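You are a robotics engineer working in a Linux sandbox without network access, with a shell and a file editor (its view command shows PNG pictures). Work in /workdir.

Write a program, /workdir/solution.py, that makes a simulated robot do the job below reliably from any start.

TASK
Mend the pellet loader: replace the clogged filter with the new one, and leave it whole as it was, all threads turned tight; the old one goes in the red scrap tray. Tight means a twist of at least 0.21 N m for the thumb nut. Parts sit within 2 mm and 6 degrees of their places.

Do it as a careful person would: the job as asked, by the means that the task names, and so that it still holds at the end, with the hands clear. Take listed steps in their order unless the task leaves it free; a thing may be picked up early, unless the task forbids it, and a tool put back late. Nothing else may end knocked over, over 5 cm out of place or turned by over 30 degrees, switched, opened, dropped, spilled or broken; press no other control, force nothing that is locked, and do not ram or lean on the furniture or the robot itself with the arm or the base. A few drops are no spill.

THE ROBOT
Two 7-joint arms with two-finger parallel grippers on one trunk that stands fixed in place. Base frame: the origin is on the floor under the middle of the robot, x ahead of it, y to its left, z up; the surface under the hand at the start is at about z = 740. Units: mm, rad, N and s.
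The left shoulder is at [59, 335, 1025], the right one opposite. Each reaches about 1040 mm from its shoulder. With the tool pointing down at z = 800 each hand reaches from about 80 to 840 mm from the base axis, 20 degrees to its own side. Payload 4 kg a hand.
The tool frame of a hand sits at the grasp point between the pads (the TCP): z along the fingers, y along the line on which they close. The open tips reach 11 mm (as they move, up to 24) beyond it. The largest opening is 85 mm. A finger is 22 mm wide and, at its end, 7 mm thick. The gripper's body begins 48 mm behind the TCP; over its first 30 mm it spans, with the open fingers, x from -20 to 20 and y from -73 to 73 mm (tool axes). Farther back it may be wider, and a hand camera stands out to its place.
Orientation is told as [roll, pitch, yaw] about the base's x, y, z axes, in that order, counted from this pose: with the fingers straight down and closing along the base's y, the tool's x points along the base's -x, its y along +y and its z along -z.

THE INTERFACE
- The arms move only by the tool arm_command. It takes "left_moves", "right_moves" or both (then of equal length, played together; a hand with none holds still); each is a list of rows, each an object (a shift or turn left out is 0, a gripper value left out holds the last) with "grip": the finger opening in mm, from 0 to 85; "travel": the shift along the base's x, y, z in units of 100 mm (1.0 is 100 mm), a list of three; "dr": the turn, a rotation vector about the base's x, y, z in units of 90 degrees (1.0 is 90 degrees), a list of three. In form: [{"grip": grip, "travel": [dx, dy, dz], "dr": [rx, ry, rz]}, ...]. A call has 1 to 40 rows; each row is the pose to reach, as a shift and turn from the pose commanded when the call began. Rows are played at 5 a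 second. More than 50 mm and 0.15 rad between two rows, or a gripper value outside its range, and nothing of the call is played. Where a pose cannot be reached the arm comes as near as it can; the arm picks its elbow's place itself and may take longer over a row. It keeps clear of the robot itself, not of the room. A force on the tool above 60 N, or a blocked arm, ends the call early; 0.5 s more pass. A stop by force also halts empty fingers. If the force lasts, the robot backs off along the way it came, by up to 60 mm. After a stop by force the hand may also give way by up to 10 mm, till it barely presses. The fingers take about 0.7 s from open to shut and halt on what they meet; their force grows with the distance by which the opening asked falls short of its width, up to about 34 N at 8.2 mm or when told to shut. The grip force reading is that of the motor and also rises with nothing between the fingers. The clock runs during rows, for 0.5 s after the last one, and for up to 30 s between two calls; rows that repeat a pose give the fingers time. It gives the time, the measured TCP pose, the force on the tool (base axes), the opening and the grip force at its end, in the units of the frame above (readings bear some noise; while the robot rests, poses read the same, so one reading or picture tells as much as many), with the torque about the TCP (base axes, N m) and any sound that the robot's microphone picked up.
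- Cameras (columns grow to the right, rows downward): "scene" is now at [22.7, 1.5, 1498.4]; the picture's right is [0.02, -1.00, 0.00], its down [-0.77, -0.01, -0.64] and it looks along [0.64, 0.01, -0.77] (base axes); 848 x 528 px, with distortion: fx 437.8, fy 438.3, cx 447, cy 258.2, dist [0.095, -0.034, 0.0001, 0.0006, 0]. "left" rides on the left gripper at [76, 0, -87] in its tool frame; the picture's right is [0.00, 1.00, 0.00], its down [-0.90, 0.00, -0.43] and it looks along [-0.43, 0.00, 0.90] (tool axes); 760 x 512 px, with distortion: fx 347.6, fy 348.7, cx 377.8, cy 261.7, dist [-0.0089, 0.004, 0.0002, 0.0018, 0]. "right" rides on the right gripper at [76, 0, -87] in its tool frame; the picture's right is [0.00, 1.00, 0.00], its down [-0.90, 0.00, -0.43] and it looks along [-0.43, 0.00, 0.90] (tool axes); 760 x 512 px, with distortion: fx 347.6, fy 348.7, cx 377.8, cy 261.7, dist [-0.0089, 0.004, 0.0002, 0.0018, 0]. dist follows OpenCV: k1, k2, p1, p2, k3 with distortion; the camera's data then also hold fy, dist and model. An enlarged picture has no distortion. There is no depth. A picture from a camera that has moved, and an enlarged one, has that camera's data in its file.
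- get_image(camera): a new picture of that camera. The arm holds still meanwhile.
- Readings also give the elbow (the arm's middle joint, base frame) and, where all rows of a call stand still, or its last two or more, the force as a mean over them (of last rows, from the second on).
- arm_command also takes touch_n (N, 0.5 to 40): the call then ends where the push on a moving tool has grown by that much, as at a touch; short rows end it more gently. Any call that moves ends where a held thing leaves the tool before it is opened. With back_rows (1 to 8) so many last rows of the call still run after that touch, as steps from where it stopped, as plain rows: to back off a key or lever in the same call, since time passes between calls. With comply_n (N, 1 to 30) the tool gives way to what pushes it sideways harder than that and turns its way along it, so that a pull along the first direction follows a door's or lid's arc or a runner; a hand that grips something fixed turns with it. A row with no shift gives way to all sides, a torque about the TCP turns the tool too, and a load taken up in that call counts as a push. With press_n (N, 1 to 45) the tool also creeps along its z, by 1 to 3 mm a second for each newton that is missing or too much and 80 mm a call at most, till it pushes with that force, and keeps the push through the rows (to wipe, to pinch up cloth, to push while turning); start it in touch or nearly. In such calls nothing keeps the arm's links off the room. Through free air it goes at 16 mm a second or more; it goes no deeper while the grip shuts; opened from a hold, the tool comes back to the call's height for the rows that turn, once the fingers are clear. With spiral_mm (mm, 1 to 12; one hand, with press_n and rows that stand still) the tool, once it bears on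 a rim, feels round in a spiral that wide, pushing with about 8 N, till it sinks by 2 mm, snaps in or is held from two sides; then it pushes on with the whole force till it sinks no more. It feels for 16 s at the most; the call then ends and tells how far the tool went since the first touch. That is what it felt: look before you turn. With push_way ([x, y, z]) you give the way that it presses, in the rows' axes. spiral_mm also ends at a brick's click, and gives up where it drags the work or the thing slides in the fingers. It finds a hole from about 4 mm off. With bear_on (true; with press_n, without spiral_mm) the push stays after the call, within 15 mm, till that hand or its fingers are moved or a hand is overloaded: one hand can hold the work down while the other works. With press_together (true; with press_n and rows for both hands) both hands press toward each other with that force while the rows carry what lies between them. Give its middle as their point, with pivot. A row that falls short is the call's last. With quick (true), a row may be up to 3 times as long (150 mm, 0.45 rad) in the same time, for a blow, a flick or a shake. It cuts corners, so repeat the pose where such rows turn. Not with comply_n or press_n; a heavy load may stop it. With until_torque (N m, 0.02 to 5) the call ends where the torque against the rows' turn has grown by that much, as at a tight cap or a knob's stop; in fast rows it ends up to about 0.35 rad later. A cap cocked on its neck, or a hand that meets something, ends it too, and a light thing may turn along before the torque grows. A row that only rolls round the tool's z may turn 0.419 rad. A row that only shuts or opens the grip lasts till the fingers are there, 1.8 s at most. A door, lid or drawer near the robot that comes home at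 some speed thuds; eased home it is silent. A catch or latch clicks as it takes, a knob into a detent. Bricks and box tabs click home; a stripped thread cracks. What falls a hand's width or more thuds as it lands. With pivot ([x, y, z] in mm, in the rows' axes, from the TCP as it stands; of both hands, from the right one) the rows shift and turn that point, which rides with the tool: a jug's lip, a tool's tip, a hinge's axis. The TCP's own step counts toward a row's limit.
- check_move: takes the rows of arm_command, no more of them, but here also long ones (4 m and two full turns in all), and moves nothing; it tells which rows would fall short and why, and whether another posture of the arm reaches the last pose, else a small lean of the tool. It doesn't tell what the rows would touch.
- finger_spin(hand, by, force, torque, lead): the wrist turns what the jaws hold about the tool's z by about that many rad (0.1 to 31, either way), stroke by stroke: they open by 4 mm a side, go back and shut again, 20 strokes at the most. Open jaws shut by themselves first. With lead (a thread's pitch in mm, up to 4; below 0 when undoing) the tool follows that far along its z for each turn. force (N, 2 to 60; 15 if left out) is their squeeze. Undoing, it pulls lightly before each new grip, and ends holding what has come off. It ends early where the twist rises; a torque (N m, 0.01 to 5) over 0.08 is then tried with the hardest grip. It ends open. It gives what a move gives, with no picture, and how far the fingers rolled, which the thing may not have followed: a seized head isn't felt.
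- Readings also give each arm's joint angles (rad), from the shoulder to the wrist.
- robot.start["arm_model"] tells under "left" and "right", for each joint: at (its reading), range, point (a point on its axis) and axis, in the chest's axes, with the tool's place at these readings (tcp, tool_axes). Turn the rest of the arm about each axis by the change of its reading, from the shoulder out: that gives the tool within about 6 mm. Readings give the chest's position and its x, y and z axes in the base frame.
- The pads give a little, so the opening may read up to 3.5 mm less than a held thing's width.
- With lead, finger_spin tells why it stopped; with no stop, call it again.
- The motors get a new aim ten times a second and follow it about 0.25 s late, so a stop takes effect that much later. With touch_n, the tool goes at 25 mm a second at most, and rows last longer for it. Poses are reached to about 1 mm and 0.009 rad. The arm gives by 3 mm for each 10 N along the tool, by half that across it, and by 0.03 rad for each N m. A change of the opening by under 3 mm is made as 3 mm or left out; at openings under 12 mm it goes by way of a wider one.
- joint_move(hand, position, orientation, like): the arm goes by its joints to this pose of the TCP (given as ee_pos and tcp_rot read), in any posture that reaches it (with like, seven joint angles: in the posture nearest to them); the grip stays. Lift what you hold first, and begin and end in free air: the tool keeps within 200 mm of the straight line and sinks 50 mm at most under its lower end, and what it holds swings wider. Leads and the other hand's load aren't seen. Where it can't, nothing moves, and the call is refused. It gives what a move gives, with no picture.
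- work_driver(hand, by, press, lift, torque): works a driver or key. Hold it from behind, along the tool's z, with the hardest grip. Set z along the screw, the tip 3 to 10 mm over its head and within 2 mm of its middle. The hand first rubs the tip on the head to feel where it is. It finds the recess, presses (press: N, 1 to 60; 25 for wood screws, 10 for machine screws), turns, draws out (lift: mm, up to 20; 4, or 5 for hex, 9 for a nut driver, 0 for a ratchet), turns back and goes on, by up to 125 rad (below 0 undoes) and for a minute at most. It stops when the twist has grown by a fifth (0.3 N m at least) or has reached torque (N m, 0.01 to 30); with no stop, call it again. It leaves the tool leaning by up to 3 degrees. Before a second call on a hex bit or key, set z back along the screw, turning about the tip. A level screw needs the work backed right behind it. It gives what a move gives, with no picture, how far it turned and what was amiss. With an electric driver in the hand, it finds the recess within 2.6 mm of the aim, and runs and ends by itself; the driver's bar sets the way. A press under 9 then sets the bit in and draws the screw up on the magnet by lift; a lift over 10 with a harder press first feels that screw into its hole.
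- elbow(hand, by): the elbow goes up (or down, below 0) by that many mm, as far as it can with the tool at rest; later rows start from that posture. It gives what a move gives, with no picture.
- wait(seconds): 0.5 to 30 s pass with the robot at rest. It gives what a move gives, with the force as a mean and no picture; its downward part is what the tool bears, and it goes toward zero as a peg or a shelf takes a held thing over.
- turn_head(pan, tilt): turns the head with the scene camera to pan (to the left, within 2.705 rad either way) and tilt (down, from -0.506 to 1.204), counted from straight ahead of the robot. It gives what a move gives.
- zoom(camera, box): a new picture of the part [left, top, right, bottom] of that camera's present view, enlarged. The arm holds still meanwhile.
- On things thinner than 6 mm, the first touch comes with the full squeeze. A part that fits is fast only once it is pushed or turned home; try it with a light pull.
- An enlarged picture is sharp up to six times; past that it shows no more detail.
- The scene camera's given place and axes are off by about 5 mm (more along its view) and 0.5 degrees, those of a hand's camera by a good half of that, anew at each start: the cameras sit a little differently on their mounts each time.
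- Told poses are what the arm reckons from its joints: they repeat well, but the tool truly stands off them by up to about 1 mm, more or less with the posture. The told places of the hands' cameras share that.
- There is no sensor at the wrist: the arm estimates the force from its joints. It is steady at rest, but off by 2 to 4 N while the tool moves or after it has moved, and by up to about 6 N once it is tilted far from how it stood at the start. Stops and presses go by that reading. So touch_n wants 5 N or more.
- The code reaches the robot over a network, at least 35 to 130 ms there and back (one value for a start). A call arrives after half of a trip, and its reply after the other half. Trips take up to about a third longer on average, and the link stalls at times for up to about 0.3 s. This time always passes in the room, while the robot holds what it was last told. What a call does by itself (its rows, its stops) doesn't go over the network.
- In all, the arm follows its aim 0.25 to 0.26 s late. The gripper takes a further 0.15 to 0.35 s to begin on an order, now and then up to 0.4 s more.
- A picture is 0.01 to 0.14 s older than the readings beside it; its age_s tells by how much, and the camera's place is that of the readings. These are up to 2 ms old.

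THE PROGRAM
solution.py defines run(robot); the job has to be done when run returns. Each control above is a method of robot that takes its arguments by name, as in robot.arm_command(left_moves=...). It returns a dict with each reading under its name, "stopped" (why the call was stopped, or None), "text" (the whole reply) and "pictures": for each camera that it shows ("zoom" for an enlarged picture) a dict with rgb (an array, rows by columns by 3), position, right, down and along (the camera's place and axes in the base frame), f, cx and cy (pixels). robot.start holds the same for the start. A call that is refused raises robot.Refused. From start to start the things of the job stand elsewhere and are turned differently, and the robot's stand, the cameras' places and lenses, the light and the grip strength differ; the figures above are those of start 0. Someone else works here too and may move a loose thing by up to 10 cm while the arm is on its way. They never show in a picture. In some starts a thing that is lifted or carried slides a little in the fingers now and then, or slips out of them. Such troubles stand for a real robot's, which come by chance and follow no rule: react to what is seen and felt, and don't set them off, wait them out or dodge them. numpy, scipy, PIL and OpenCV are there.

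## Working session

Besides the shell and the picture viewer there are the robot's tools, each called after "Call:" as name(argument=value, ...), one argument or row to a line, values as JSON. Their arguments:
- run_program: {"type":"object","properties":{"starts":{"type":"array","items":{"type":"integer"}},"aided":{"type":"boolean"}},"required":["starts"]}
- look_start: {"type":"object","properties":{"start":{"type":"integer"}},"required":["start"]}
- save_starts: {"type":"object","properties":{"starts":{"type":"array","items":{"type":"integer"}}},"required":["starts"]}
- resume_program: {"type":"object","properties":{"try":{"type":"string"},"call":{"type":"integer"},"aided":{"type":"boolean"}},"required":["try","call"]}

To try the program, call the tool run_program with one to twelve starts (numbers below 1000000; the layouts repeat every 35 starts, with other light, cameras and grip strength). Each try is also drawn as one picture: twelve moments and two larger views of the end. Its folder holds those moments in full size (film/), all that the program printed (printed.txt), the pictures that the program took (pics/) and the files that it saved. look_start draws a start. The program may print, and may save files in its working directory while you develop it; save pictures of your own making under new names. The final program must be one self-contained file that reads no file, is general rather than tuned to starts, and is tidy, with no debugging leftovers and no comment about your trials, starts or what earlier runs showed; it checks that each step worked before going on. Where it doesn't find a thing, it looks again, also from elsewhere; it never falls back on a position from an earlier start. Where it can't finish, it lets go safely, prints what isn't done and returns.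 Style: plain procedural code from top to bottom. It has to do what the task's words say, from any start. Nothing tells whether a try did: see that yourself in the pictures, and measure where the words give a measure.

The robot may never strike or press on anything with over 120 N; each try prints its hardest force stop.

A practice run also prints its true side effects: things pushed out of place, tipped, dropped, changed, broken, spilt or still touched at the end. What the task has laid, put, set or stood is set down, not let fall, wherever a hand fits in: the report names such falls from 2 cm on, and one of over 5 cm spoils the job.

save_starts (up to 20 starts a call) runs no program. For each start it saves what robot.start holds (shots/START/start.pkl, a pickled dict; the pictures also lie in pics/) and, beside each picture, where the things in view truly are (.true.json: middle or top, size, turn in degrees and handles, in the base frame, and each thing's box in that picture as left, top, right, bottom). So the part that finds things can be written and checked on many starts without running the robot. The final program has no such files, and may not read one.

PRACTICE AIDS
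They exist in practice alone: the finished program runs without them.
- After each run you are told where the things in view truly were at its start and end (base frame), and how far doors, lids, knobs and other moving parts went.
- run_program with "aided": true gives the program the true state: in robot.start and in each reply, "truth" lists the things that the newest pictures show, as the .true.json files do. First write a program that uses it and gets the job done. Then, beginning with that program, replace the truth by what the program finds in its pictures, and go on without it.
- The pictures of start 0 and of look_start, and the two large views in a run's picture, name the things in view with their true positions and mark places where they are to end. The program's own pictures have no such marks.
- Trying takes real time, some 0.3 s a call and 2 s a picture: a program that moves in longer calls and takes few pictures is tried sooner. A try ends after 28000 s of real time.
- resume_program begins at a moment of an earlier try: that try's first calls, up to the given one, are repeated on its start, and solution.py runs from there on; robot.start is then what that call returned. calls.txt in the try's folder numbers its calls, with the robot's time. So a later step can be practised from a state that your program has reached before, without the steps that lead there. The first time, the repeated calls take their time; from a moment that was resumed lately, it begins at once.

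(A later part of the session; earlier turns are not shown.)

```bash
cd /workdir && cat src/c_vision.py
```

```text
# ---------------------------------------------------------------- pictures

def project(pic, points):
    d = np.asarray(points, float) - pic["position"]
    depth = np.maximum(d @ pic["along"], 1.0)
    x, y = np.clip(d @ pic["right"] / depth, -1.5, 1.5), np.clip(d @ pic["down"] / depth, -1.5, 1.5)
    k1, k2, p1, p2, k3 = pic.get("dist", np.zeros(5))
    r = x * x + y * y
    gain = 1 + r * (k1 + r * (k2 + r * k3))
    x, y = x * gain + 2 * p1 * x * y + p2 * (r + 2 * x * x), y * gain + p1 * (r + 2 * y * y) + 2 * p2 * x * y
    return np.stack([pic["cx"] + pic["f"] * x, pic["cy"] + pic.get("fy", pic["f"]) * y], -1)


def sample(image, pixels):
    pixels = pixels.astype(np.float32)
    return cv2.remap(image, pixels[..., 0], pixels[..., 1], cv2.INTER_LINEAR)


def in_view(pic, pixels):
    return sample(pic["free"], pixels.reshape(len(pixels), -1, 2)).reshape(pixels.shape[:-1]) > 0.99


def corrected(pic, fix):
    """The picture with its camera shifted and turned by fix, given in the camera's own axes."""
    axes = np.stack([pic["right"], pic["down"], pic["along"]], 1)
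    right, down, along = (axes @ turn(fix[3:])).T
    return dict(pic, position=pic["position"] + axes @ fix[:3], right=right, down=down, along=along)


def masked(pic, points):
    """The picture without the part that these points span."""
    return dict(pic, free=cv2.fillConvexPoly(pic["free"].copy(), cv2.convexHull(project(pic, points).astype(np.int32)), 0))


def prepared(pic, point=None, axes=None, width=None):
    """Adds log colours and the mask of pixels that a hand's own fingers leave free."""
    smooth = cv2.GaussianBlur(pic["rgb"].astype(np.float32), (0, 0), 0.8)
    pic = dict(pic, log=np.log(smooth + 8), free=np.pad(np.ones_like(smooth[2:-2, 2:-2, 0]), 2))
    for low, high in gripper_boxes(width)[:9] if width else []:
        pic = masked(pic, point + np.stack(np.meshgrid(*zip(low - 0.7, high + 0.7)), -1).reshape(-1, 3) @ axes.T)
    return pic


def shade(pic, kind):
    """A picture in which things of this kind are brighter than what lies round them."""
    red, green, blue = np.moveaxis(pic["log"], -1, 0)
    if kind in ("old filter", "new filter"):
        return blue - (red + green) / 2
    if kind == "cover":
        return np.minimum(red - green, 1.5 * (green - blue))
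    if kind == "tray":
        return red - green - np.maximum(green - blue, 0)
    return -(red + green + blue) / 3


def from_above(pic, image, middle, z, half, step):
    """The level plane at height z as seen in the picture: points, values and where it is in view."""
    line = np.arange(-half, half + step / 2, step)
    x, y = np.meshgrid(middle[0] + line, middle[1] + line, indexing="ij")
    points = np.stack([x, y, np.full_like(x, z)], -1)
    pixels = project(pic, points)
    return points, sample(image, pixels), in_view(pic, pixels).astype(np.float32)


def ring_contrast(values, seen, step, inner, outer):
    """How much brighter the inner ring (radii in mm) is than the outer one, round each point."""
    line = np.arange(-int(outer[1] / step), int(outer[1] / step) + 1) * step
    radius = np.hypot(*np.meshgrid(line, line))
    means, enough = [], True
    for low, high in (inner, outer):
        kernel = ((radius >= low) & (radius <= high)).astype(np.float32)
        share = cv2.filter2D(seen, -1, kernel / kernel.sum(), borderType=cv2.BORDER_CONSTANT)
        total = cv2.filter2D(values * seen, -1, kernel / kernel.sum(), borderType=cv2.BORDER_CONSTANT)
        means.append(total / np.maximum(share, 0.01))
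        enough = enough & (share > 0.45)
    return np.where(enough, means[0] - means[1], 0).astype(np.float32)


# ---------------------------------------------------------------- fitting outlines

def rim(xy, z, face, crease=False):
    """Points of the edge between an upright wall along a counter-clockwise line and a face that looks up (1) or down (-1).

    A row holds the point, the wall's outward normal, the face's normal and whether the edge shows as a crease too."""
    along = np.gradient(xy, axis=0)
    along /= np.linalg.norm(along, axis=1, keepdims=True)
    return np.array([(x, y, z, dy, -dx, 0, 0, 0, face, crease) for (x, y), (dx, dy) in zip(xy, along)])


def ring(radius, z, face, count, crease=False, middle=(0, 0), lobes=0.0):
    """The rim of a round wall, or with a radius below zero that of a hole."""
    angle = np.linspace(0, 2 * np.pi, count, endpoint=False) * np.sign(radius)
    return rim(middle + (abs(radius) + lobes * np.cos(8 * angle))[:, None] * toward(angle)[:, :2], z, face, crease)


def plate(xy, bottom, top):
    return np.vstack([rim(xy, bottom, -1), rim(xy, top, 1)])


def lid_rims():
    rims = [ring(14.1, 63, 1, 40, True), ring(17, 60.2, 1, 40), ring(16.7, 47, -1, 40), ring(37.1, 36.1, 1, 60, True),
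            ring(-35, 0, -1, 60, True)]
    for angle in STUD_ANGLES:
        rims.append(plate(68 * toward(angle + np.linspace(0.24, 1.85, 24))[:, :2], 0.3, 4.5))
        rims.append(ring(-5.4, 5, 1, 14, True, STUD_CIRCLE * toward(angle)[:2]))
        for a, b in (((70, -12), (92, -12)), ((94, -10), (94, 10)), ((92, 12), (70, 12))):
            rims.append(plate(np.linspace(a, b, 8) @ turn(UP * angle)[:2, :2].T, 0.3, 4.5))
    return rims


RIMS = {kind: np.vstack(rims) for kind, rims in {
    "nut": [ring(13.8, 7.3, -1, 88, lobes=1.02), ring(13.7, 17.9, 1, 88, True, lobes=1.02), ring(9, 0, -1, 32, True),
            ring(-4.6, 18, 1, 20, True), ring(-4.6, 0, -1, 20, True)],
    "lid": lid_rims(),
    "cover": [ring(28.1, 8.1, -1, 90), ring(28.1, 12.5, 1, 90)],
    "old filter": [ring(28, 72, 1, 90, True), ring(-14.5, 70, 1, 50, True), ring(28, 0, -1, 40)],
    "new filter": [ring(27.9, 71.7, 1, 90), ring(27.9, 66.5, -1, 90, True), ring(-14.6, 71.8, 1, 40),
                   ring(-14.6, 68.4, -1, 40), ring(28.1, 1, -1, 60)],
    "tray": [plate(np.linspace(a, b, 30)[3:-3], 0, 35) for a, b in TRAY_SIDES]}.items()}


def outline(pic, thing):
    """The outline as the camera sees it: points in the thing's axes, their pixels, pixel normals, pixels per mm."""
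    kind, at, rot = thing["kind"], thing["at"], thing["rot"]
    eye, rims = (pic["position"] - at) @ rot, RIMS[kind]
    rounds = [solid[2:] for solid in PARTS[kind]["solids"] if solid[:2] == (0, 0)]
    local, walls, faces, crease = rims[:, :3], rims[:, 3:6], rims[:, 6:9], rims[:, 9] > 0
    wall_seen, face_seen = ((eye - local) * walls).sum(1) > 0, ((eye - local) * faces).sum(1) > 0
    rows = [np.hstack([local, np.cross(UP, walls), np.where(wall_seen[:, None], faces, walls)])
            [(wall_seen != face_seen) | wall_seen & crease]]
    if kind in ("nut", "old filter") and abs(eye[2]) < np.hypot(*eye[:2]):
        for radius, bottom, top in rounds:
            for side in toward(np.arctan2(eye[1], eye[0]) + np.array([-1, 1]) * np.arccos(radius / np.hypot(*eye[:2]))):
                rows += [np.r_[radius * side + z * UP, UP, side] for z in np.arange(bottom + 1, top, radius / 10)]
    rows = np.vstack(rows)
    rays = rows[:, None, :3] + np.arange(6, 100, 3)[:, None] * eye / np.linalg.norm(eye)
    off_axis, covered = np.hypot(rays[..., 0], rays[..., 1]), np.zeros(len(rows), bool)
    for radius, bottom, top in rounds:
        covered |= ((off_axis < radius - 1.5) & (rays[..., 2] > bottom) & (rays[..., 2] < top)).any(1)
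    local, tangents, normals = np.hsplit(rows[~covered], 3)
    pixels, along, out = project(pic, at + np.array([local, local + 0.1 * tangents, local + 0.1 * normals]) @ rot.T)
    across = (along - pixels)[:, ::-1] * [-1, 1] / (np.linalg.norm(along - pixels, axis=1, keepdims=True) + 1e-9)
    across *= np.sign((across * (out - pixels)).sum(1))[:, None]
    return local, pixels, across, pic["f"] / np.linalg.norm(local.mean(0) - eye)


def edge_strength(pic, kind, pixels, across):
    """How clear an edge of this kind of thing runs through each pixel, square to its normal."""
    tint = {"nut": (-1.5, 1.5, 0), "lid": (-1.5, 1.5, 0), "old filter": (-0.5, -0.5, 1)}.get(kind)
    image, steps = pic["log"] if tint else shade(pic, kind), []
    for way in (across[:, None], across[:, None, ::-1] * [-1, 1]):
        step = sample(image, pixels - 1.2 * way) - sample(image, pixels + 1.2 * way)
        steps.append(np.abs(step.mean(2)) + np.abs(step @ tint) if tint else step)
    return np.maximum(steps[0] - 0.7 * np.abs(steps[1]), 0) * in_view(pic, pixels)


def match(pic, thing):
    """How well the picture bears out the thing: how far edges on its outline stand out from those beside it."""
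    _, pixels, across, scale = outline(pic, thing)
    offsets = 0.5 * np.arange(-13, 14)
    strength = edge_strength(pic, thing["kind"], pixels[:, None] + offsets[:, None] * across[:, None], across)
    on, beside = strength[:, np.abs(offsets) <= max(0.8, 0.45 * scale)].max(1), strength[:, np.abs(offsets) >= 3].mean(1)
    return ((on - beside) / (on + beside + 0.05))[in_view(pic, pixels)].sum() / max(in_view(pic, pixels).sum(), len(on) / 2)


def fit_edges(scene, spread, reaches):
    """Finds the unknowns that draw outlines onto edges; scene turns them into pairs of a picture and a thing."""
    spread, change = np.array(spread, float), np.zeros(len(spread))
    for reach in reaches:
        scenes = [scene((change + nudge) * spread) for nudge in np.vstack([0 * change, 0.001 * np.eye(len(change))])]
        table = []
        for (pic, thing), *nudged in zip(*scenes):
            local, pixels, across, scale = outline(pic, thing)
            count = int(max(4, 2 * reach * scale))
            offsets = 0.5 * np.arange(-count, count + 1)
            strength = edge_strength(pic, thing["kind"], pixels[:, None] + offsets[:, None] * across[:, None], across)
            best = np.argmax(strength * (1 - 0.5 * (offsets / offsets[-1]) ** 2), 1).clip(1, 2 * count - 1)
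            left, peak, right = (strength[np.arange(len(best)), best + k] for k in (-1, 0, 1))
            found = offsets[best] + 0.25 * np.clip((right - left) / np.maximum(2 * peak - left - right, 1e-6), -2, 2)
            clear = (peak > 0.03) * (peak >= np.maximum(left, right)) * np.minimum(peak / 0.12, 1)
            slopes = [((project(p, t["at"] + local @ t["rot"].T) - pixels) * across).sum(1) / 0.001 for p, t in nudged]
            table.append(np.column_stack([found, clear, np.full(len(found), scale), *slopes])[in_view(pic, pixels)])
        table = np.vstack(table)
        (found, clear, scale), slopes = table[:, :3].T, table[:, 3:]
        step, width = 0 * change, np.maximum(0.7, 0.3 * reach * scale)
        for _ in range(6):
            weight = clear / (1 + ((found - slopes @ step) / width) ** 2) ** 2 / width ** 2
            step = np.linalg.solve((slopes.T * weight) @ slopes + np.eye(len(step)), (slopes.T * weight) @ found - change)
        change += step
    return change * spread


def moved(thing, axes, change):
    """The thing shifted along and turned about these axes; it turns about the middle of its top."""
    rot = turn(axes @ change[3:]) @ thing["rot"]
    lever = PARTS[thing["kind"]]["height"] * UP
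    return dict(thing, at=thing["at"] + axes @ change[:3] + (thing["rot"] - rot) @ lever, rot=rot)


def fit(pics, thing, spread, axes=np.eye(3), reaches=(2, 1.5, 1, 1)):
    """The thing moved so that its outline fits the pictures; spread tells how freely it may shift and turn."""
    change = fit_edges(lambda change: [(pic, moved(thing, axes, change)) for pic in pics], spread, reaches)
    seen = moved(thing, axes, change)
    return dict(seen, match=np.mean(sorted(match(pic, seen) for pic in pics)[-2:]))


def spins(thing):
    """The thing turned about its axis in all the ways that look different."""
    period, count = {"nut": (np.pi / 4, 5), "lid": (2 * np.pi / 3, 80)}.get(thing["kind"], (0, 1))
    return [dict(thing, rot=thing["rot"] @ turn(UP * period * (k - count // 2) / count)) for k in range(count)]


def rough_fit(pic, thing, half, axes=np.eye(3)[:, :2]):
    """Tries all shifts up to half along two axes, and all ways round, for the one with most edge under the outline."""
    def best_shift(guess, half):
        local, _, across, scale = outline(pic, guess)
        line = np.linspace(-half, half, 2 * min(int(half * scale / 1.3), 20) + 1)
        shifts = np.stack(np.meshgrid(line, line), -1).reshape(-1, 2) @ axes.T
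        pixels = project(pic, (guess["at"] + local @ guess["rot"].T)[:, None] + shifts)
        scores = np.minimum(edge_strength(pic, guess["kind"], pixels, across), 0.15).sum(0)
        return dict(guess, at=guess["at"] + shifts[np.argmax(scores)], score=scores.max())

    if thing["kind"] == "lid":
        thing, half = best_shift(thing, half), 0
    return max((best_shift(guess, half) for guess in spins(thing)), key=lambda t: t["score"])


def locate(pic, thing, half, depths=(-6, 0, 6)):
    """The thing as the picture shows it within half of the guess; "off" is how far it seems out of its plane."""
    found = [fit([pic], rough_fit(pic, dict(thing, at=thing["at"] + z * UP), half), (5, 5, 3, 0, 0, 0.2)) for z in depths]
    seen = max(found, key=lambda t: t["match"])
    ray = on_axis(seen, PARTS[thing["kind"]]["height"]) - pic["position"]
    off = ray * (seen["at"][2] - thing["at"][2]) / ray[2]
    return dict(seen, at=seen["at"] - off, off=off)


# ---------------------------------------------------------------- finding things

# Height over the foot, inner and outer ring, least contrast between them.
SPOTS = {"nut": (14, (0, 12), (18, 24), 0.25), "lid": (57, (0, 15), (21, 28), 0.25),
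         "cover": (12, (0, 25), (32, 40), 0.15), "old filter": (70, (16, 27), (32, 40), 0.1),
         "new filter": (70, (16, 27), (32, 40), 0.35)}


def spots(pic, kind, middle, half, foot):
    """Places, best first, where the picture has a patch of this kind's size and colour."""
    height, inner, outer, least = SPOTS[kind]
    step = 1.5 if half < 250 else 2.5
    points, values, seen = from_above(pic, shade(pic, kind), middle, foot + height, half + outer[1], step)
    score = ring_contrast(values, seen, step, inner, outer)
    peaks = (score > least) & (score == cv2.dilate(score, np.ones((int(30 / step) | 1,) * 2)))
    peaks &= apart(points, middle) <= half
    order = np.argsort(-score[peaks])[:12]
    return [dict(thing_at(kind, p - height * UP), contrast=s) for p, s in zip(points[peaks][order], score[peaks][order])]


def spot_tray(pic, middle, half):
    """The largest red patch taken as the tray, or None; "whole" tells whether it has the tray's size."""
    points, values, seen = from_above(pic, shade(pic, "tray"), middle, TABLE + 20, half, 2.5)
    red = cv2.morphologyEx(((values > 0.5) * seen).astype(np.uint8), cv2.MORPH_CLOSE, np.ones((5, 5)))
    count, labels, stats, _ = cv2.connectedComponentsWithStats(red)
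    if count < 2 or stats[1:, cv2.CC_STAT_AREA].max() < 150:
        return None
    patch = points[labels == 1 + np.argmax(stats[1:, cv2.CC_STAT_AREA])][:, :2]
    centre, size, angle = cv2.minAreaRect(patch.astype(np.float32))
    tray = thing_at("tray", [*centre, TABLE], np.radians(angle + (90 if size[1] > size[0] else 0)))
    return dict(tray, whole=80 < min(size) < 170 and 110 < max(size) < 200)


def spot_loader(pic, middle, half):
    """The closed loader, by its three dark nuts round the dark knob: its middle, yaw and how clear it is."""
    scores = []
    for kind in ("nut", "lid"):
        height, inner, outer, _ = SPOTS[kind]
        points, values, seen = from_above(pic, shade(pic, kind), middle, PARTS[kind]["seat"] + height, half, 2.5)
        scores.append(np.sqrt(ring_contrast(values, seen, 2.5, inner, outer).clip(0.01, 2)))
    best = (0, None, None)
    for yaw in np.radians(np.arange(-60, 60, 2)):
        total = scores[1].copy()
        for shift in np.round(toward(yaw + STUD_ANGLES)[:, :2] * STUD_CIRCLE / 2.5).astype(int):
            total *= np.roll(scores[0], -shift, (0, 1))
        index = np.unravel_index(np.argmax(total), total.shape)
        if total[index] > best[0]:
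            best = (total[index], points[index] * [1, 1, 0], yaw)
    return best[1], best[2], np.sqrt(best[0])


# ---------------------------------------------------------------- finding a thing in any pose

# The shade of its patch, the patch's height on its axis, its radius, its least contrast; the step of the search.
PATCHES = {"nut": ("dark", 12, 14, 0.15, 2.0), "lid": ("dark", 52, 18, 0.15, 3.5), "cover": ("cover", 12, 24, 0.04, 3.0),
           "old filter": ("dark", 36, 34, 0.08, 4.0), "new filter": ("new filter", 36, 42, 0.012, 4.0)}


def patches(pics, kind, middle, half):
    """Points, best first, at which the pictures agree on a patch of this kind's size and colour."""
    colour, _, radius, least, _ = PATCHES[kind]
    images, heights, layers = [shade(pic, colour) for pic in pics], TABLE + np.arange(12, 160, 8), []
    images = [np.clip(image - np.median(image) - 0.2, 0, 0.7 if colour == "dark" else 0.25) for image in images]
    for z in heights:
        planes = [from_above(pic, image, middle, z, half, 3) for pic, image in zip(pics, images)]
        contrasts = [ring_contrast(values, seen, 3, (0, radius), (radius + 3, radius + 12)) for _, values, seen in planes]
        layers.append(np.sort(contrasts, 0)[-3:].mean(0))
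    score, points = np.max(layers, 0), planes[0][0]
    points[..., 2] = heights[np.argmax(layers, 0)]
    peaks = (score > least) & (score == cv2.dilate(score, np.ones((2 * radius // 3 + 2,) * 2)))
    log("patches", np.column_stack([points[peaks], score[peaks]])[np.argsort(-score[peaks])[:5]].round(2).tolist())  #D
    return points[peaks][np.argsort(-score[peaks])]


def edge_maps(pic, kind):
    """How clear an edge lies near each pixel, for sixteen directions of its normal."""
    (rows, columns), blur = pic["free"].shape, PATCHES[kind][4] / 2
    pixels = np.stack(np.meshgrid(np.arange(columns), np.arange(rows)), -1)
    maps = [edge_strength(pic, kind, pixels, np.tile(way[:2], (rows, 1))) for way in toward(np.arange(16) * np.pi / 8)]
    return np.array([cv2.GaussianBlur(cv2.dilate(np.minimum(m, 0.2), np.ones((3, 3))), (0, 0), blur) for m in maps])


def best_shift(pics, maps, guess, shifts):
    """The guess moved by that one of the shifts which brings most edge under its outline in all the pictures."""
    scores, middle = 0, on_axis(guess, PARTS[guess["kind"]]["height"] / 2)
    for pic, edges in zip(pics, maps):
        _, pixels, across, _ = outline(pic, guess)
        way = np.round(np.arctan2(across[:, 1], across[:, 0]) * 8 / np.pi) % 16
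        first = np.column_stack([way, np.round(pixels[:, ::-1])])[in_view(pic, pixels)] @ edges.strides // edges.itemsize
        jumps = np.round(project(pic, middle + shifts) - project(pic, middle)) @ [1, edges.shape[2]]
        every = first.astype(int)[::1 + len(first) // 80]
        scores = scores + edges.take(every[:, None] + jumps.astype(int), mode="clip").sum(0) / max(len(every), 30)
    return dict(guess, at=guess["at"] + shifts[np.argmax(scores)], score=scores.max())


def at_rest(thing):
    """The thing as it would rest on what is under it, if it nearly does; else None."""
    part, axis = PARTS[thing["kind"]], thing["rot"][:, 2]
    change = min((lean - lean_of(thing) for lean in part["rests"]), key=abs)
    rest = turned(thing, change * toward(np.arctan2(axis[0], -axis[1])), on_axis(thing, part["hold"]))
    gap = lowest(rest) - floor_at(rest["at"])
    if abs(change) < (0.1 if thing["kind"] == "lid" else 0.25) and (abs(gap) < 4 or gap > 9):
        return dict(rest, at=rest["at"] - UP * gap * (gap < 4))
    return None


def pose_near(pics, maps, thing, point):
    """The pose, leaning in whatever way, in which the pictures show the thing with its patch near this point."""
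    (_, height, _, _, step), rests = PATCHES[thing["kind"]], PARTS[thing["kind"]]["rests"]

    def grid(wide, high):
        return step * np.mgrid[-wide:wide + 1, -wide:wide + 1, -high:high + 1].reshape(3, -1).T

    def best(guesses, shifts, count):
        return sorted((best_shift(pics, maps, guess, shifts) for guess in guesses), key=lambda t: -t["score"])[:count]

    def leaning(leans, rise):
        for lean in leans:
            for way in np.linspace(0, 2 * np.pi, 1 + int(32 * np.sin(lean)), endpoint=False):
                rot = turn(lean * toward(way)) @ turn(UP * (way + np.pi / 2 if lean > 1 else yaw_of(thing["rot"])))
                yield {"kind": thing["kind"], "rot": rot, "at": point + rise * UP - height * rot[:, 2]}

    lying = [dict(t, at=t["at"] + UP * (floor_at(point) - lowest(t))) for t in leaning(rests, 0)]
    propped = [t for rise in (-9, 0, 9) for t in leaning(np.arange(0, max(*rests, 1.5) + 0.1, np.pi / 16), rise * step)
               if lowest(t) > TABLE - 3 * step]
    found = []
    for guess in best(lying, grid(9, 0), 4) + best(propped, grid(6, 4), 8):
        guess = best(spins(guess), grid(1, 1), 1)[0]
        seen = fit(pics, guess, (4, 4, 4, 0.12, 0.12, 0.1), guess["rot"], (5, 4, 3, 2))
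        seen = max(spins(seen), key=lambda t: sum(match(pic, t) for pic in pics)) if thing["kind"] == "nut" else seen
        seen = fit(pics, seen, (3, 3, 3, 0.1, 0.1, 0.1), seen["rot"])
        log("    pose", on_axis(seen, PARTS[seen["kind"]]["height"] / 2), lean_of(seen), lowest(seen), guess["score"], seen["match"], bool(at_rest(seen)))  #D
        found.append(at_rest(seen) or dict(seen, match=seen["match"] - 0.07 - (lowest(seen) < TABLE - 4)))
    return max(found, key=lambda t: t["match"])
```

```bash
cd /workdir && cat src/d_look.py
```

```text
# ---------------------------------------------------------------- looking

def look(camera):
    pic = world["robot"].get_image(camera=camera)["pictures"][camera]
    if camera == "scene":
        keep(camera, pic)  #D
        return prepared(pic)
    keep(camera, pic)  #D
    return prepared(corrected(pic, world[camera]["fix"]), *tool_pose(camera), reading(camera, "grip_width"))


def view(hand, place):
    """A picture of a place from well above, or from as near to it as the hand gets."""
    use(hand)
    heading, distance = outward(hand, place), apart(place, SHOULDER[hand])
    tilt = np.clip((distance - 330) / 500, 0, 0.4)
    state = np.array([*SHOULDER[hand][:2], TABLE + 210, heading, tilt])
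    state[:3] += max(distance + 74 - 360 * tilt, 330) * toward(heading)
    while not in_reach(hand, state) and apart(state, SHOULDER[hand]) > 400:
        state += [*(-15 * toward(heading)), 0, 0.02]
    cross(hand, state, 85)
    pic = look(hand)
    if miss(hand, state) > 10:
        log("TEXT unfolding after view", state, measured(hand), reading(hand, "joint angles"))  #D
        unfold(hand)
    return pic


def overview(pan=0.0, tilt=0.88):
    """A picture from the head, with both arms out of its way."""
    use("left")
    use("right")
    world["robot"].turn_head(pan=pan, tilt=tilt)
    return look("scene")


def hidden(pic, thing, cylinders):
    """Whether one of these cylinders stands in the thing's place or in the line of sight to it."""
    top = on_axis(thing, PARTS[thing["kind"]]["height"] - 5)
    way = pic["position"] - top
    level, height = gaps(top + np.outer(np.arange(0, 150, 4), way / np.linalg.norm(way)), cylinders)
    return bool(((level < 0) & (height < 0)).any())


def sight(name, pic, half):
    """The thing of this name, if the picture shows it within half of its believed place."""
    thing = things[name]
    others = spots(pic, thing["kind"], thing["at"], half, thing["at"][2]) if upright(thing) else []
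    guesses = [thing] + [dict(thing, at=spot["at"]) for spot in others
                         if on_table(spot["at"]) and not hidden(pic, spot, obstacles(name))]
    for guess in sorted(guesses, key=lambda guess: apart(guess["at"], thing["at"])):
        seen = locate(pic, guess, 12)
        log("  sight", name, seen["at"], seen["off"][2], seen["match"])  #D
        if seen["match"] > SEEN:
            return seen
    return None


def notice(pic, without, half=125):
    """Notes where the picture shows that another thing standing on the table has been moved."""
    for name in [name for name in homes if name != without]:
        thing = things[name]
        if thing["at"][2] < TABLE + 1 and apart(thing["at"], pic["position"]) < 400 and not thing.get("lost"):
            seen = sight(name, pic, half)
            elsewhere = seen and seen["match"] > SEEN + 0.1 and apart(seen["at"], thing["at"]) > 15
            if elsewhere and not taken_up(patch_of(seen), obstacles(name)):
                log("NOTICE", name, thing["at"], seen["at"], seen["match"])  #D
                things[name] = seen


def nearer_hand(place):
    return "left" if apart(place, SHOULDER["left"]) < max(850, apart(place, SHOULDER["right"])) else "right"


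def patch_of(thing):
    return on_axis(thing, PATCHES[thing["kind"]][1])


def search(name):
    """Looks for a thing from four sides, round the place where it was last believed to be, then all over the table."""
    thing, loader = things[name], things["housing"]["at"]
    others = obstacles(name, "housing", "tray", *[other for other in homes if things[other].get("lost")])
    farther = [loader + [x, y, 0] for x in (-240, 20) for y in (-340, 0, 340)]
    for place in [patch_of(thing)] + sorted(farther, key=lambda place: apart(place, thing["at"])):
        hand = nearer_hand(place)
        around = place + np.array([(-120, 0, 0), (0, 100, 0), (70, 0, 0), (0, -100, 0)]) @ turn(UP * outward(hand, place)).T
        pics = [view(hand, np.minimum(point, loader + [BACK, np.inf, 0])) for point in around]
        maps, best = [edge_maps(pic, thing["kind"]) for pic in pics], {"match": SEEN}
        for point in [p for p in patches(pics, thing["kind"], place, 270) if on_table(p) and not taken_up(p, others)][:4]:
            seen = pose_near(pics, maps, thing, point)
            log("SEARCH", name, point, on_axis(seen, PARTS[seen["kind"]]["height"] / 2), np.degrees(lean_of(seen)), seen["match"])  #D
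            if seen["match"] > best["match"] and not taken_up(patch_of(seen), others):
                best = seen
            if best["match"] > SEEN + 0.08:
                break
        if "at" in best:
            things[name] = best
            for pic in pics:
                notice(pic, name, 250)
            return
    raise Setback(f"the {name} is nowhere to be seen")


def whereabouts(name):
    if things[name].get("lost"):
        search(name)
    return things[name]


def place_loader(middle, yaw):
    world["side"] = middle[1] + SIDE
    things["housing"] = thing_at("housing", [middle[0], middle[1], TABLE], yaw)
    for name in ("lid", "cover", "old filter", "new filter"):
        homes[name] = thing_at(name, [middle[0], middle[1], PARTS[name]["seat"]], yaw)
    for name, angle in zip(NUTS, STUD_ANGLES):
        homes[name] = thing_at("nut", things["housing"]["at"] + STUD_CIRCLE * toward(yaw + angle), yaw)
        homes[name]["at"][2] = PARTS["nut"]["seat"]
    things.update({name: dict(home) for name, home in homes.items() if name != "new filter"})


def find_loader():
    """Spots the loader from the head and makes sure of it with the left hand's camera."""
    for pan, tilt in [(0, 0.88), (0.35, 0.8), (-0.35, 0.8), (0, 1.1)]:
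        middle, yaw, clear = spot_loader(overview(pan, tilt), np.array([620.0, 0, 0]), 480)
        log("loader", middle, yaw, clear)  #D
        if clear > 0.3:
            middle, yaw, clear = spot_loader(view("left", middle), middle, 170)
            log("loader", middle, yaw, clear)  #D
            if clear > 0.4:
                return place_loader(middle, yaw)
    raise Setback("the loader is nowhere to be seen")


def find_spares():
    """Finds the scrap tray and the new filter."""
    middle = np.array([620.0, 0, TABLE])
    for pan, tilt in [(0, 0.88), (0.35, 0.8), (-0.35, 0.8), (0, 1.1)]:
        pic = overview(pan, tilt)
        tray = spot_tray(pic, middle, 560)
        if tray and tray["whole"] and "tray" not in things:
            things["tray"] = tray
        if "new filter" not in things:
            found = [locate(pic, spot, 10, [0]) for spot in spots(pic, "new filter", middle, 480, TABLE)]
            log("new", [(t["at"], t["match"]) for t in found])  #D
            if found and max(t["match"] for t in found) > SEEN:
                things["new filter"] = max(found, key=lambda t: t["match"])
        if "tray" in things and "new filter" in things:
            return
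    raise Setback("the scrap tray or the new filter is nowhere to be seen")


def calibrate():
    """Sees the lid from several sides, which tells how the left camera sits and where the loader truly is."""
    guess, pics = homes["lid"], []
    world["left"]["fix"] = np.zeros(6)
    out = outward("left", guess["at"])
    for askew, height in [(0, 135), (-1.5, 100), (0, 85), (1.5, 100)]:
        state = np.array([*(guess["at"] + height * UP - 30 * toward(out + askew)), out + askew, 0])
        while not in_reach("left", state) and apart(state, SHOULDER["left"]) > 400:
            state[:3] -= 5 * toward(out)
        travel("left", state, 85)
        pics.append(look("left"))
    lids = [locate(pic, guess, 14, (-8, -4, 0, 4, 8)) for pic in pics]
    log("  lids", [(t["at"], yaw_of(t["rot"]), t["match"]) for t in lids])  #D
    rows = [np.column_stack([pic["right"], pic["down"], pic["along"], -np.eye(3)[:, :2]]) for pic in pics]
    rough = np.linalg.lstsq(np.vstack(rows), np.hstack([guess["at"] - t["at"] - t["off"] for t in lids]), rcond=None)[0]
    rough = np.r_[rough[:3], 0, 0, 0, guess["at"][:2] + rough[3:], np.median([yaw_of(lid["rot"]) for lid in lids])]

    def scene(change):
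        x = rough + change
        return [(corrected(pic, x[:6]), thing_at("lid", [x[6], x[7], guess["at"][2]], x[8])) for pic in pics]

    change = fit_edges(scene, (2, 2, 2, 0.006, 0.006, 0.006, 2, 2, 0.02), (2, 1.5, 1, 1, 1))
    found, agreement = rough + change, np.mean([match(*pair) for pair in scene(change)])
    log("calibrated", rough, found, agreement)  #D
    if agreement < SEEN - 0.12 or np.abs(found[:3]).max() > 15:
        raise Setback("the views of the lid do not agree")
    world["left"]["fix"] = found[:6]
    place_loader(found[6:8], found[8])


def check_hold(hand, pic):
    """Notes how the held thing now sits in the fingers, and gives how far it has slid."""
    pose, axes = held_pose(hand), turn(UP * measured(hand)[3])
    firm = fit([pic], rough_fit(pic, pose, 2.5, axes[:, :2] * [1, 0.5]), (3, 1, 0.3, 0, 0.007, 0.1), axes)
    slid = fit([pic], rough_fit(pic, dict(pose, at=pose["at"] - 7 * UP), 12, axes[:, ::2]), (3, 1, 3, 0, 0.07, 0.1), axes)
    sunk = slid["at"][2] < pose["at"][2] - 1.5
    seen = slid if slid["match"] > firm["match"] + (0.12 if sunk or firm["match"] < SEEN else 0.3) else firm
    log("hold", pose["name"], (seen["at"] - pose["at"]) @ axes, Rotation.from_matrix(axes.T @ seen["rot"] @ pose["rot"].T @ axes).as_rotvec(), [round(t["match"], 2) for t in (firm, slid)], seen["at"])  #D
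    if seen["match"] < SEEN:
        return np.inf
    hold(hand, pose["name"], seen)
    return np.linalg.norm(seen["at"] - pose["at"])
```

```bash
cd /workdir && sed -n 1,340p src/e_task.py
```

```text
# ---------------------------------------------------------------- taking and setting down

TILTS = (0, 0.1, 0.2, 0.28, 0.35, 0.45, 0.55, 0.65, 0.75)
LEAST_TILT, MOST_TILT = -0.55, 0.8
HOVER = 45.0

# A grip is a heading, a tilt, the pinch point in the thing's axes, and the thing's width there.


def opening(width):
    return min(width + 20, 85)


def usual_grip(thing, heading, tilt):
    return heading, tilt, PARTS[thing["kind"]]["hold"] * UP, PARTS[thing["kind"]]["width"]


def pinch_state(thing, heading, tilt, point=None):
    x, y, z = on_axis(thing, PARTS[thing["kind"]]["hold"]) if point is None else thing["at"] + thing["rot"] @ point
    return np.array([x, y, max(z, floor_at(thing["at"]) + 1 + 7 * np.cos(tilt) + 11 * abs(np.sin(tilt))), heading, tilt])


def grip_cost(hand, thing, grip, body, cylinders):
    """How awkward it is to have the fingers round the thing in this way; infinite where they cannot be."""
    state, loader = pinch_state(thing, *grip[:3]), things["housing"]["at"]
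    rise = max(HOVER, STUD_TOP + 10 - lowest(thing) if apart(state, loader) < 60 else 0)
    room = room_round(state, body, cylinders) if in_reach(hand, state) and in_reach(hand, raised(state, rise)) else 0
    if room < 1:
        return np.inf
    behind = max(0, (state[0] + body @ tool_axes(state)[0]).max() - loader[0] - BACK)
    tried = sum(np.linalg.norm((state - other) * [1, 1, 1, 30, 50]) < 12 for other in world["tried"])
    return 2 * abs(grip[1]) + 2 * tried + 0.3 * abs(wrap(grip[0] - outward(hand, state))) + (16 - room) / 6 + behind / 40


def plan(hand, name, target=None, tilts=TILTS):
    """The best grip for an upright thing, with which it can also be put at the target."""
    thing, best = things[name], (np.inf, None)
    body, cylinders = body_points(opening(PARTS[thing["kind"]]["width"])), obstacles(name)

    def costs_at(pose, headings, tilt):
        return np.array([grip_cost(hand, pose, usual_grip(pose, heading, tilt), body, cylinders)
                         if abs(wrap(heading - outward(hand, pose["at"]))) < 2.2 - 1.5 * tilt else np.inf for heading in headings])

    headings = outward(hand, thing["at"]) + np.arange(-2.1, 2.2, 0.15)
    for tilt in tilts:
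        if 2 * tilt > best[0]:
            break
        costs = costs_at(thing, headings, tilt)
        if target and np.isfinite(costs).any():
            there = costs_at(target, headings + wrap(yaw_of(target["rot"] @ thing["rot"].T)), tilt)
            costs += there if thing["kind"] in ("lid", "cover") else there.min()
        if costs.min() < best[0]:
            best = (costs.min(), usual_grip(thing, headings[np.argmin(costs)], tilt))
    return best[1]


def setting_tilt(held, tilt):
    """The tilt at which a held thing is set down as nearly upright as it can rest, and how far it then leans."""
    if abs(held["rot"][1, 2]) > 0.7:
        return tilt, np.pi / 2
    for lean in PARTS[held["kind"]]["rests"]:
        for wanted in wrap(upright_tilt(held) + np.array([-lean, lean])):
            if LEAST_TILT - 0.33 < wanted < MOST_TILT + 0.33:
                return np.clip(wanted, LEAST_TILT, MOST_TILT), lean
    return np.clip(upright_tilt(held), LEAST_TILT, MOST_TILT), np.pi


def on_edge(lid, state):
    """For an overturned lid held by a lug: whether its underside faces the camera (1) or not (-1), and the tilt that
    swings it a little past upright."""
    side = np.sign((on_axis(lid, -83) - state[:3]) @ toward(state[3]))
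    return side, state[4] - side * (lean_of(lid) - 1.3)


def handles(thing):
    """Where a thing can be pinched: a point in its axes, its width there, and the line across it unless it is round."""
    kind, part = thing["kind"], PARTS[thing["kind"]]
    if overturned(thing):
        lug = max(STUD_ANGLES, key=lambda angle: thing["rot"][2] @ toward(angle))
        return [(83 * toward(lug) + 2.5 * UP, 24, toward(lug + np.pi / 2))]
    if kind == "cover" and lean_of(thing) > 0.8:
        return [(10 * UP, 56, None)]
    ends = [] if kind in ("lid", "cover") else [(part["height"] / 2 * UP, part["height"], UP)]
    return [(part["hold"] * UP, part["width"], None)] + ends


def righting_plan(hand, name, thing):
    """The best grip for a thing that lies in any way, and how far it will lean once it has been set down again."""
    axis, out = thing["rot"][:, 2], outward(hand, thing["at"])
    cylinders, best = obstacles(name), (np.inf, None, np.inf)
    for point, width, across in handles(thing):
        body, by_knob = body_points(opening(width)), across is None and point[2] > 20 and width < 40
        for heading in out + wrap(np.arctan2(axis[1], axis[0]) - out + np.arange(24) * np.pi / 12):
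            for tilt in np.linspace(LEAST_TILT, MOST_TILT, 16):
                grip, held = (heading, tilt, point, width), dict(thing, rot=tool_axes([0, 0, 0, heading, tilt]).T @ thing["rot"])
                square = abs(held["rot"][1, 2]) < 0.11 if across is None else abs(held["rot"][1] @ across) > 0.96
                if not square or by_knob and abs(upright_tilt(held)) > 0.76:
                    continue
                if overturned(thing):
                    wanted = on_edge(thing, pinch_state(thing, *grip[:3]))[1]
                    cost, left = 6 * max(0, wanted - MOST_TILT, LEAST_TILT - wanted), 0
                else:
                    last_tilt, left = setting_tilt(held, tilt)
                    cost = 4 * left + 5 * abs(abs(wrap(upright_tilt(held) - last_tilt)) - left) * (across is None)
                if cost + 2 * abs(tilt) < best[0]:
                    cost += grip_cost(hand, thing, grip, body, cylinders) + 8 * (not handy(hand, pinch_state(thing, *grip[:3])))
                    best = min(best, (cost, grip, left), key=lambda option: option[0])
    return best[1:]


def hover_and_see(hand, name, grip):
    """Goes over a thing and looks at it; tells whether it is where it was believed to be."""
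    thing = things[name]
    use(hand)
    travel(hand, raised(pinch_state(thing, *grip[:3]), HOVER), opening(grip[3]))
    pic = look(hand)
    notice(pic, name)
    seen = sight(name, pic, 30)
    if seen is None:
        things[name] = dict(thing, lost=True)
        return False
    log("seen", name, seen["at"], yaw_of(seen["rot"]), seen["match"])  #D
    if hand == "right" and thing["at"][2] > TABLE + 5:
        # The thing's place is known from the left camera, so this tells how the right one sits.
        world[hand]["fix"][:3] += np.array([pic["right"], pic["down"], pic["along"]]) @ (thing["at"] - seen["at"] - seen["off"])
        return True
    things[name] = seen
    return apart(seen["at"], thing["at"]) < 12


def take(hand, name, grip):
    """Tries to grip a thing, which is looked at twice on the way; tells whether the hand holds it."""
    world["tried"].append(pinch_state(things[name], *grip[:3]))
    if not hover_and_see(hand, name, grip):
        return False
    thing, state = things[name], pinch_state(things[name], *grip[:3])
    play(hand, [raised(state, HOVER - 5)] + line(raised(state, HOVER - 5), state, 15) + [state])
    seen = locate(look(hand), thing, 6, (-3, 0, 3))
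    log("between", name, seen["at"] - thing["at"], measured(hand) - state, seen["off"][2], seen["match"])  #D
    if miss(hand, state) < 3.5 and (seen["match"] > SEEN and apart(seen["at"], thing["at"]) < 6 or not upright(thing)):
        set_grip(hand, 0)
        if abs(reading(hand, "grip_width") - grip[3]) < 4:
            hold(hand, name, thing)
            world[hand]["held"]["at"][1] -= (thing["at"] + thing["rot"] @ grip[2] - tool_pose(hand)[0]) @ tool_pose(hand)[1][:, 1]
            return True
        log("TEXT width", reading(hand, "grip_width"), grip)  #D
        set_grip(hand, opening(grip[3]))
    move(hand, raised(state, HOVER), 25)
    things[name] = dict(thing, lost=True)
    return False


def let_go(hand):
    """Takes the load off the held thing, opens and draws up."""
    state, width = world[hand]["state"].copy(), world[hand]["held"]["width"]
    state[2] = measured(hand)[2] - 0.5
    move(hand, state)
    put_away(hand)
    set_grip(hand, opening(width))
    move(hand, raised(state, HOVER), 25)


def free_places(hand, near):
    """Free places on the table for the held thing that are well within reach, those near a point first."""
    held, loader = world[hand]["held"], things["housing"]["at"]
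    radius = max(np.hypot(x, y) + r for x, y, r, _, _ in PARTS[held["kind"]]["solids"])
    x, y = np.meshgrid(np.arange(-300, BACK - 80 - radius, 10), np.arange(-400, 450, 10))
    places = loader + np.column_stack([x.ravel(), y.ravel(), 0 * x.ravel()])
    level, height = gaps(places, obstacles(held["name"]))
    room = (level - radius - np.where(height < -32, 65, 45)).min(1)
    for blocked in world["blocked"]:
        room = np.minimum(room, apart(places, blocked) - 2 * radius - 50)
    beyond = np.maximum(np.abs(apart(places, SHOULDER["left"]) - 510) - 170, apart(places, SHOULDER[hand]) - 760)
    order = np.argsort(apart(places, near) + 20 * np.maximum(-room, 0) + 20 * np.maximum(beyond, 0))
    return places[np.r_[order[:10], order[10:800:10]]]


def parking_state(hand, near):
    """The state in which the hand sets its load down on a free place: upright, or so that it can be righted next."""
    held = world[hand]["held"]
    tilt, lean = setting_tilt(held, near[4])
    body, cylinders, makeshift = body_points(opening(held["width"])), obstacles(held["name"]), []
    for place in free_places(hand, near):
        out = outward(hand, place)
        wanted = 0 if held["kind"] == "nut" else np.clip(wrap(near[3] - out), -1.5, 1.5)
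        for askew in sorted(wanted + np.arange(-4, 4, 0.25), key=lambda askew: abs(askew - wanted)):
            state = np.array([*place, out + askew, tilt])
            pose = dict(held, at=tool_axes(state) @ held["at"], rot=tool_axes(state) @ held["rot"])
            state[:3] -= [*on_axis(pose, PARTS[held["kind"]]["height"] / 2)[:2], lowest(pose)]
            pose["at"] = pose["at"] + state[:3]
            if abs(askew) > 2.1 or not in_reach(hand, state) or room_round(raised(state, 5), body, cylinders) < 10:
                continue
            makeshift.append(state)
            if handy(hand, state) and handy(hand, raised(state, HOVER)):
                if lean == 0 or righting_plan("left", held["name"], pose)[1] < lean:
                    return state
    if makeshift:
        return makeshift[0]
    raise Setback(f"there is no free place for the {held['name']}")


def set_down(hand, state):
    """Lowers the held thing to this state and on till it bears, and lets go."""
    name = world[hand]["held"]["name"]
    for depth in range(4, 24, 4):
        play(hand, line(world[hand]["state"], raised(state, 8), 15) * (depth == 4)
             + line(raised(state, 12 - depth), raised(state, -depth), 5))
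        if measured(hand)[2] > state[2] - depth + 1.8:
            break
    log("set down", held_pose(hand)["at"], lowest(held_pose(hand)), np.degrees(lean_of(held_pose(hand))))  #D
    if measured(hand)[2] > state[2] + 14:
        world["blocked"].append(state)
        raise Setback(f"something is under the {name}")
    let_go(hand)
    things[name]["at"][2] += floor_at(state[:3]) - lowest(things[name])
    things[name] = sight(name, look(hand), 30) or dict(things[name], lost=True)


def turn_over(hand):
    """Swings the lid, which hangs from one lug, on edge, stands it on a free place and leads it over onto its underside."""
    start = world[hand]["state"]
    side, tilt = on_edge(held_pose(hand), start)
    tilt, way = np.clip(tilt, LEAST_TILT, MOST_TILT), side * toward(start[3])
    flat = thing_at("lid", start[:3] - 83 * way, np.arctan2(way[1], way[0]))
    hold(hand, "lid", turned(flat, 2.1 * np.cross(way, UP), start[:3]))
    body, cylinders = body_points(44), obstacles("lid")
    for place in free_places(hand, start):
        for heading in outward(hand, place) + np.array([0, 0.5, -0.5, 1, -1, 1.5, -1.5, 2, -2]):
            way = side * toward(heading)
            arc = [np.array([*(place - 68 * way + 145 * (np.sin(angle) * way + np.cos(angle) * UP)), heading, tilt])
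                   for angle in np.linspace(-0.2, 1.46, 20)]
            if all(handy(hand, state) and room_round(state, body, cylinders) > 10 for state in [raised(arc[0], HOVER), *arc]):
                travel(hand, raised(arc[0], HOVER))
                look(hand)  #D
                play(hand, line(world[hand]["state"], arc[0], 10) + arc[:13])
                log("turning over", place, way, measured(hand) - arc[12], reading(hand, "contact_force"))  #D
                if measured(hand)[2] < arc[12][2] + 5:
                    play(hand, arc[13:])
                hold(hand, "lid", thing_at("lid", place, np.arctan2(way[1], way[0])))
                return let_go(hand)
    raise Setback("there is no room to turn the lid over")


def park(hand):
    """Sets the held thing down on a free place nearby."""
    if overturned(held_pose(hand)):
        return turn_over(hand)
    start, name = world[hand]["state"], world[hand]["held"]["name"]
    state = parking_state(hand, start)
    for _ in range(4):
        travel(hand, raised(state, 36))
        pic = look(hand)
        check_hold(hand, pic)
        notice(pic, name)
        last, state = state, parking_state(hand, start)
        if np.linalg.norm((state - last) * [1, 1, 0, 50, 50]) < 22:
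            return set_down(hand, state)
    raise Setback(f"there is no free place for the {name}")


def drag(hand, name):
    """Draws a thing that the fingers cannot get round into the open, with their shut tips pressed on its top."""
    thing, body, cylinders, best = things[name], body_points(0), obstacles(name), (np.inf, None, None)
    top = np.r_[on_axis(thing, PARTS[thing["kind"]]["height"] / 2)[:2], bounds(thing)[:, 3].max()]
    for heading in outward(hand, top) + np.arange(-2, 2.1, 0.25):
        for tilt in np.linspace(0, MOST_TILT, 5):
            start = np.array([*(top + 11 * np.sin(tilt) * UP), heading, tilt])
            start[:3] -= 7.5 * tool_axes(start)[:, 2]
            for way in 50 * toward(np.arange(12) * np.pi / 6):
                states = [start, *line(start, start + [*way, 0, 0], 25)]
                if all(in_reach(hand, raised(state, 20)) and room_round(state, body, cylinders) > 1 for state in states):
                    cost = 10 * tilt + 0.1 * apart(top + way, SHOULDER[hand]) - min(gaps((top + way)[None], cylinders)[0].min(), 70)
                    best = min(best, (cost, start, states[-1]), key=lambda option: option[0])
    _, start, end = best
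    log("DRAG", name, best)  #D
    things[name] = dict(thing, lost=True)
    if start is None:
        raise Setback(f"there is no way to get the fingers to the {name}")
    use(hand)
    travel(hand, raised(start, HOVER), 0)
    move(hand, raised(start, -5), 10)
    move(hand, raised(end, -5), 6)
    move(hand, raised(end, HOVER), 25)


def fetch(hand, name, target=None, tilts=TILTS):
    """Takes a thing so that it can be put at the target; if need be it is first stood up or brought nearer."""
    for _ in range(10):
        thing = whereabouts(name)
        grip = plan(hand, name, target, tilts) if upright(thing) else None
        if grip:
            if take(hand, name, grip):
                return
            continue
        helper, grip = "left", righting_plan("left", name, thing)[0]
        if grip is None:
            helper, grip = "right", righting_plan("right", name, thing)[0]
        log("RIGHTING", name, helper, grip)  #D
        if grip is None:
            drag(nearer_hand(thing["at"]), name)
        elif take(helper, name, grip):
            park(helper)
            things[name]["lost"] = True
    raise Setback(f"the {name} could not be gripped")


def lower_into_place(name, heading, holds=lambda state: True):
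    """Brings the held part over its place and lowers it, trying a little to each side where it bears too early."""
    home, part = homes[name], PARTS[homes[name]["kind"]]
    over = np.array([*home["at"][:2], part["entry"]])
    travel("left", carrying_state("left", over + UP * max(10, STUD_TOP + 8 - part["entry"]), heading))
    shifts = [np.zeros(3)] + [r * toward(a) for r, n in ((2, 6), (4, 10)) for a in np.linspace(0, 2 * np.pi, n, endpoint=False)]
    for shift in shifts:
        if check_hold("left", look("left")) > 4.5:
            raise Setback(f"the {name} has shifted in the fingers")
        if name == "lid":
            heading = measured("left")[3] + wrap(yaw_of(home["rot"] @ held_pose("left")["rot"].T), 2 * np.pi / 3)
        state = carrying_state("left", over + shift, heading)
        if not in_reach("left", state, REACH + 14):
            break
        move("left", raised(state, 4), 15)
        state -= (measured("left") - raised(state, 4)) * [0.7, 0.7, 0, 0.7, 0]
        move("left", raised(state, -5.5), 3.5)
        log("try", name, shift, held_pose("left")["at"] - over, reading("left", "contact_force"))  #D
        if home["kind"] == "nut":
            if held_pose("left")["at"][2] < part["entry"] - 1.1 and holds(state):
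                return
        elif held_pose("left")["at"][2] < part["entry"] - 2.7:
            move("left", raised(state, part["seat"] - part["entry"] - 4), 4)
            log("seated", name, held_pose("left")["at"] - home["at"])  #D
            if held_pose("left")["at"][2] < part["seat"] + 3:
                return
        move("left", raised(world["left"]["state"], state[2] + 8 - world["left"]["state"][2]), 10)
    raise Setback(f"the {name} does not go into its place")


# ---------------------------------------------------------------- thumb nuts
```

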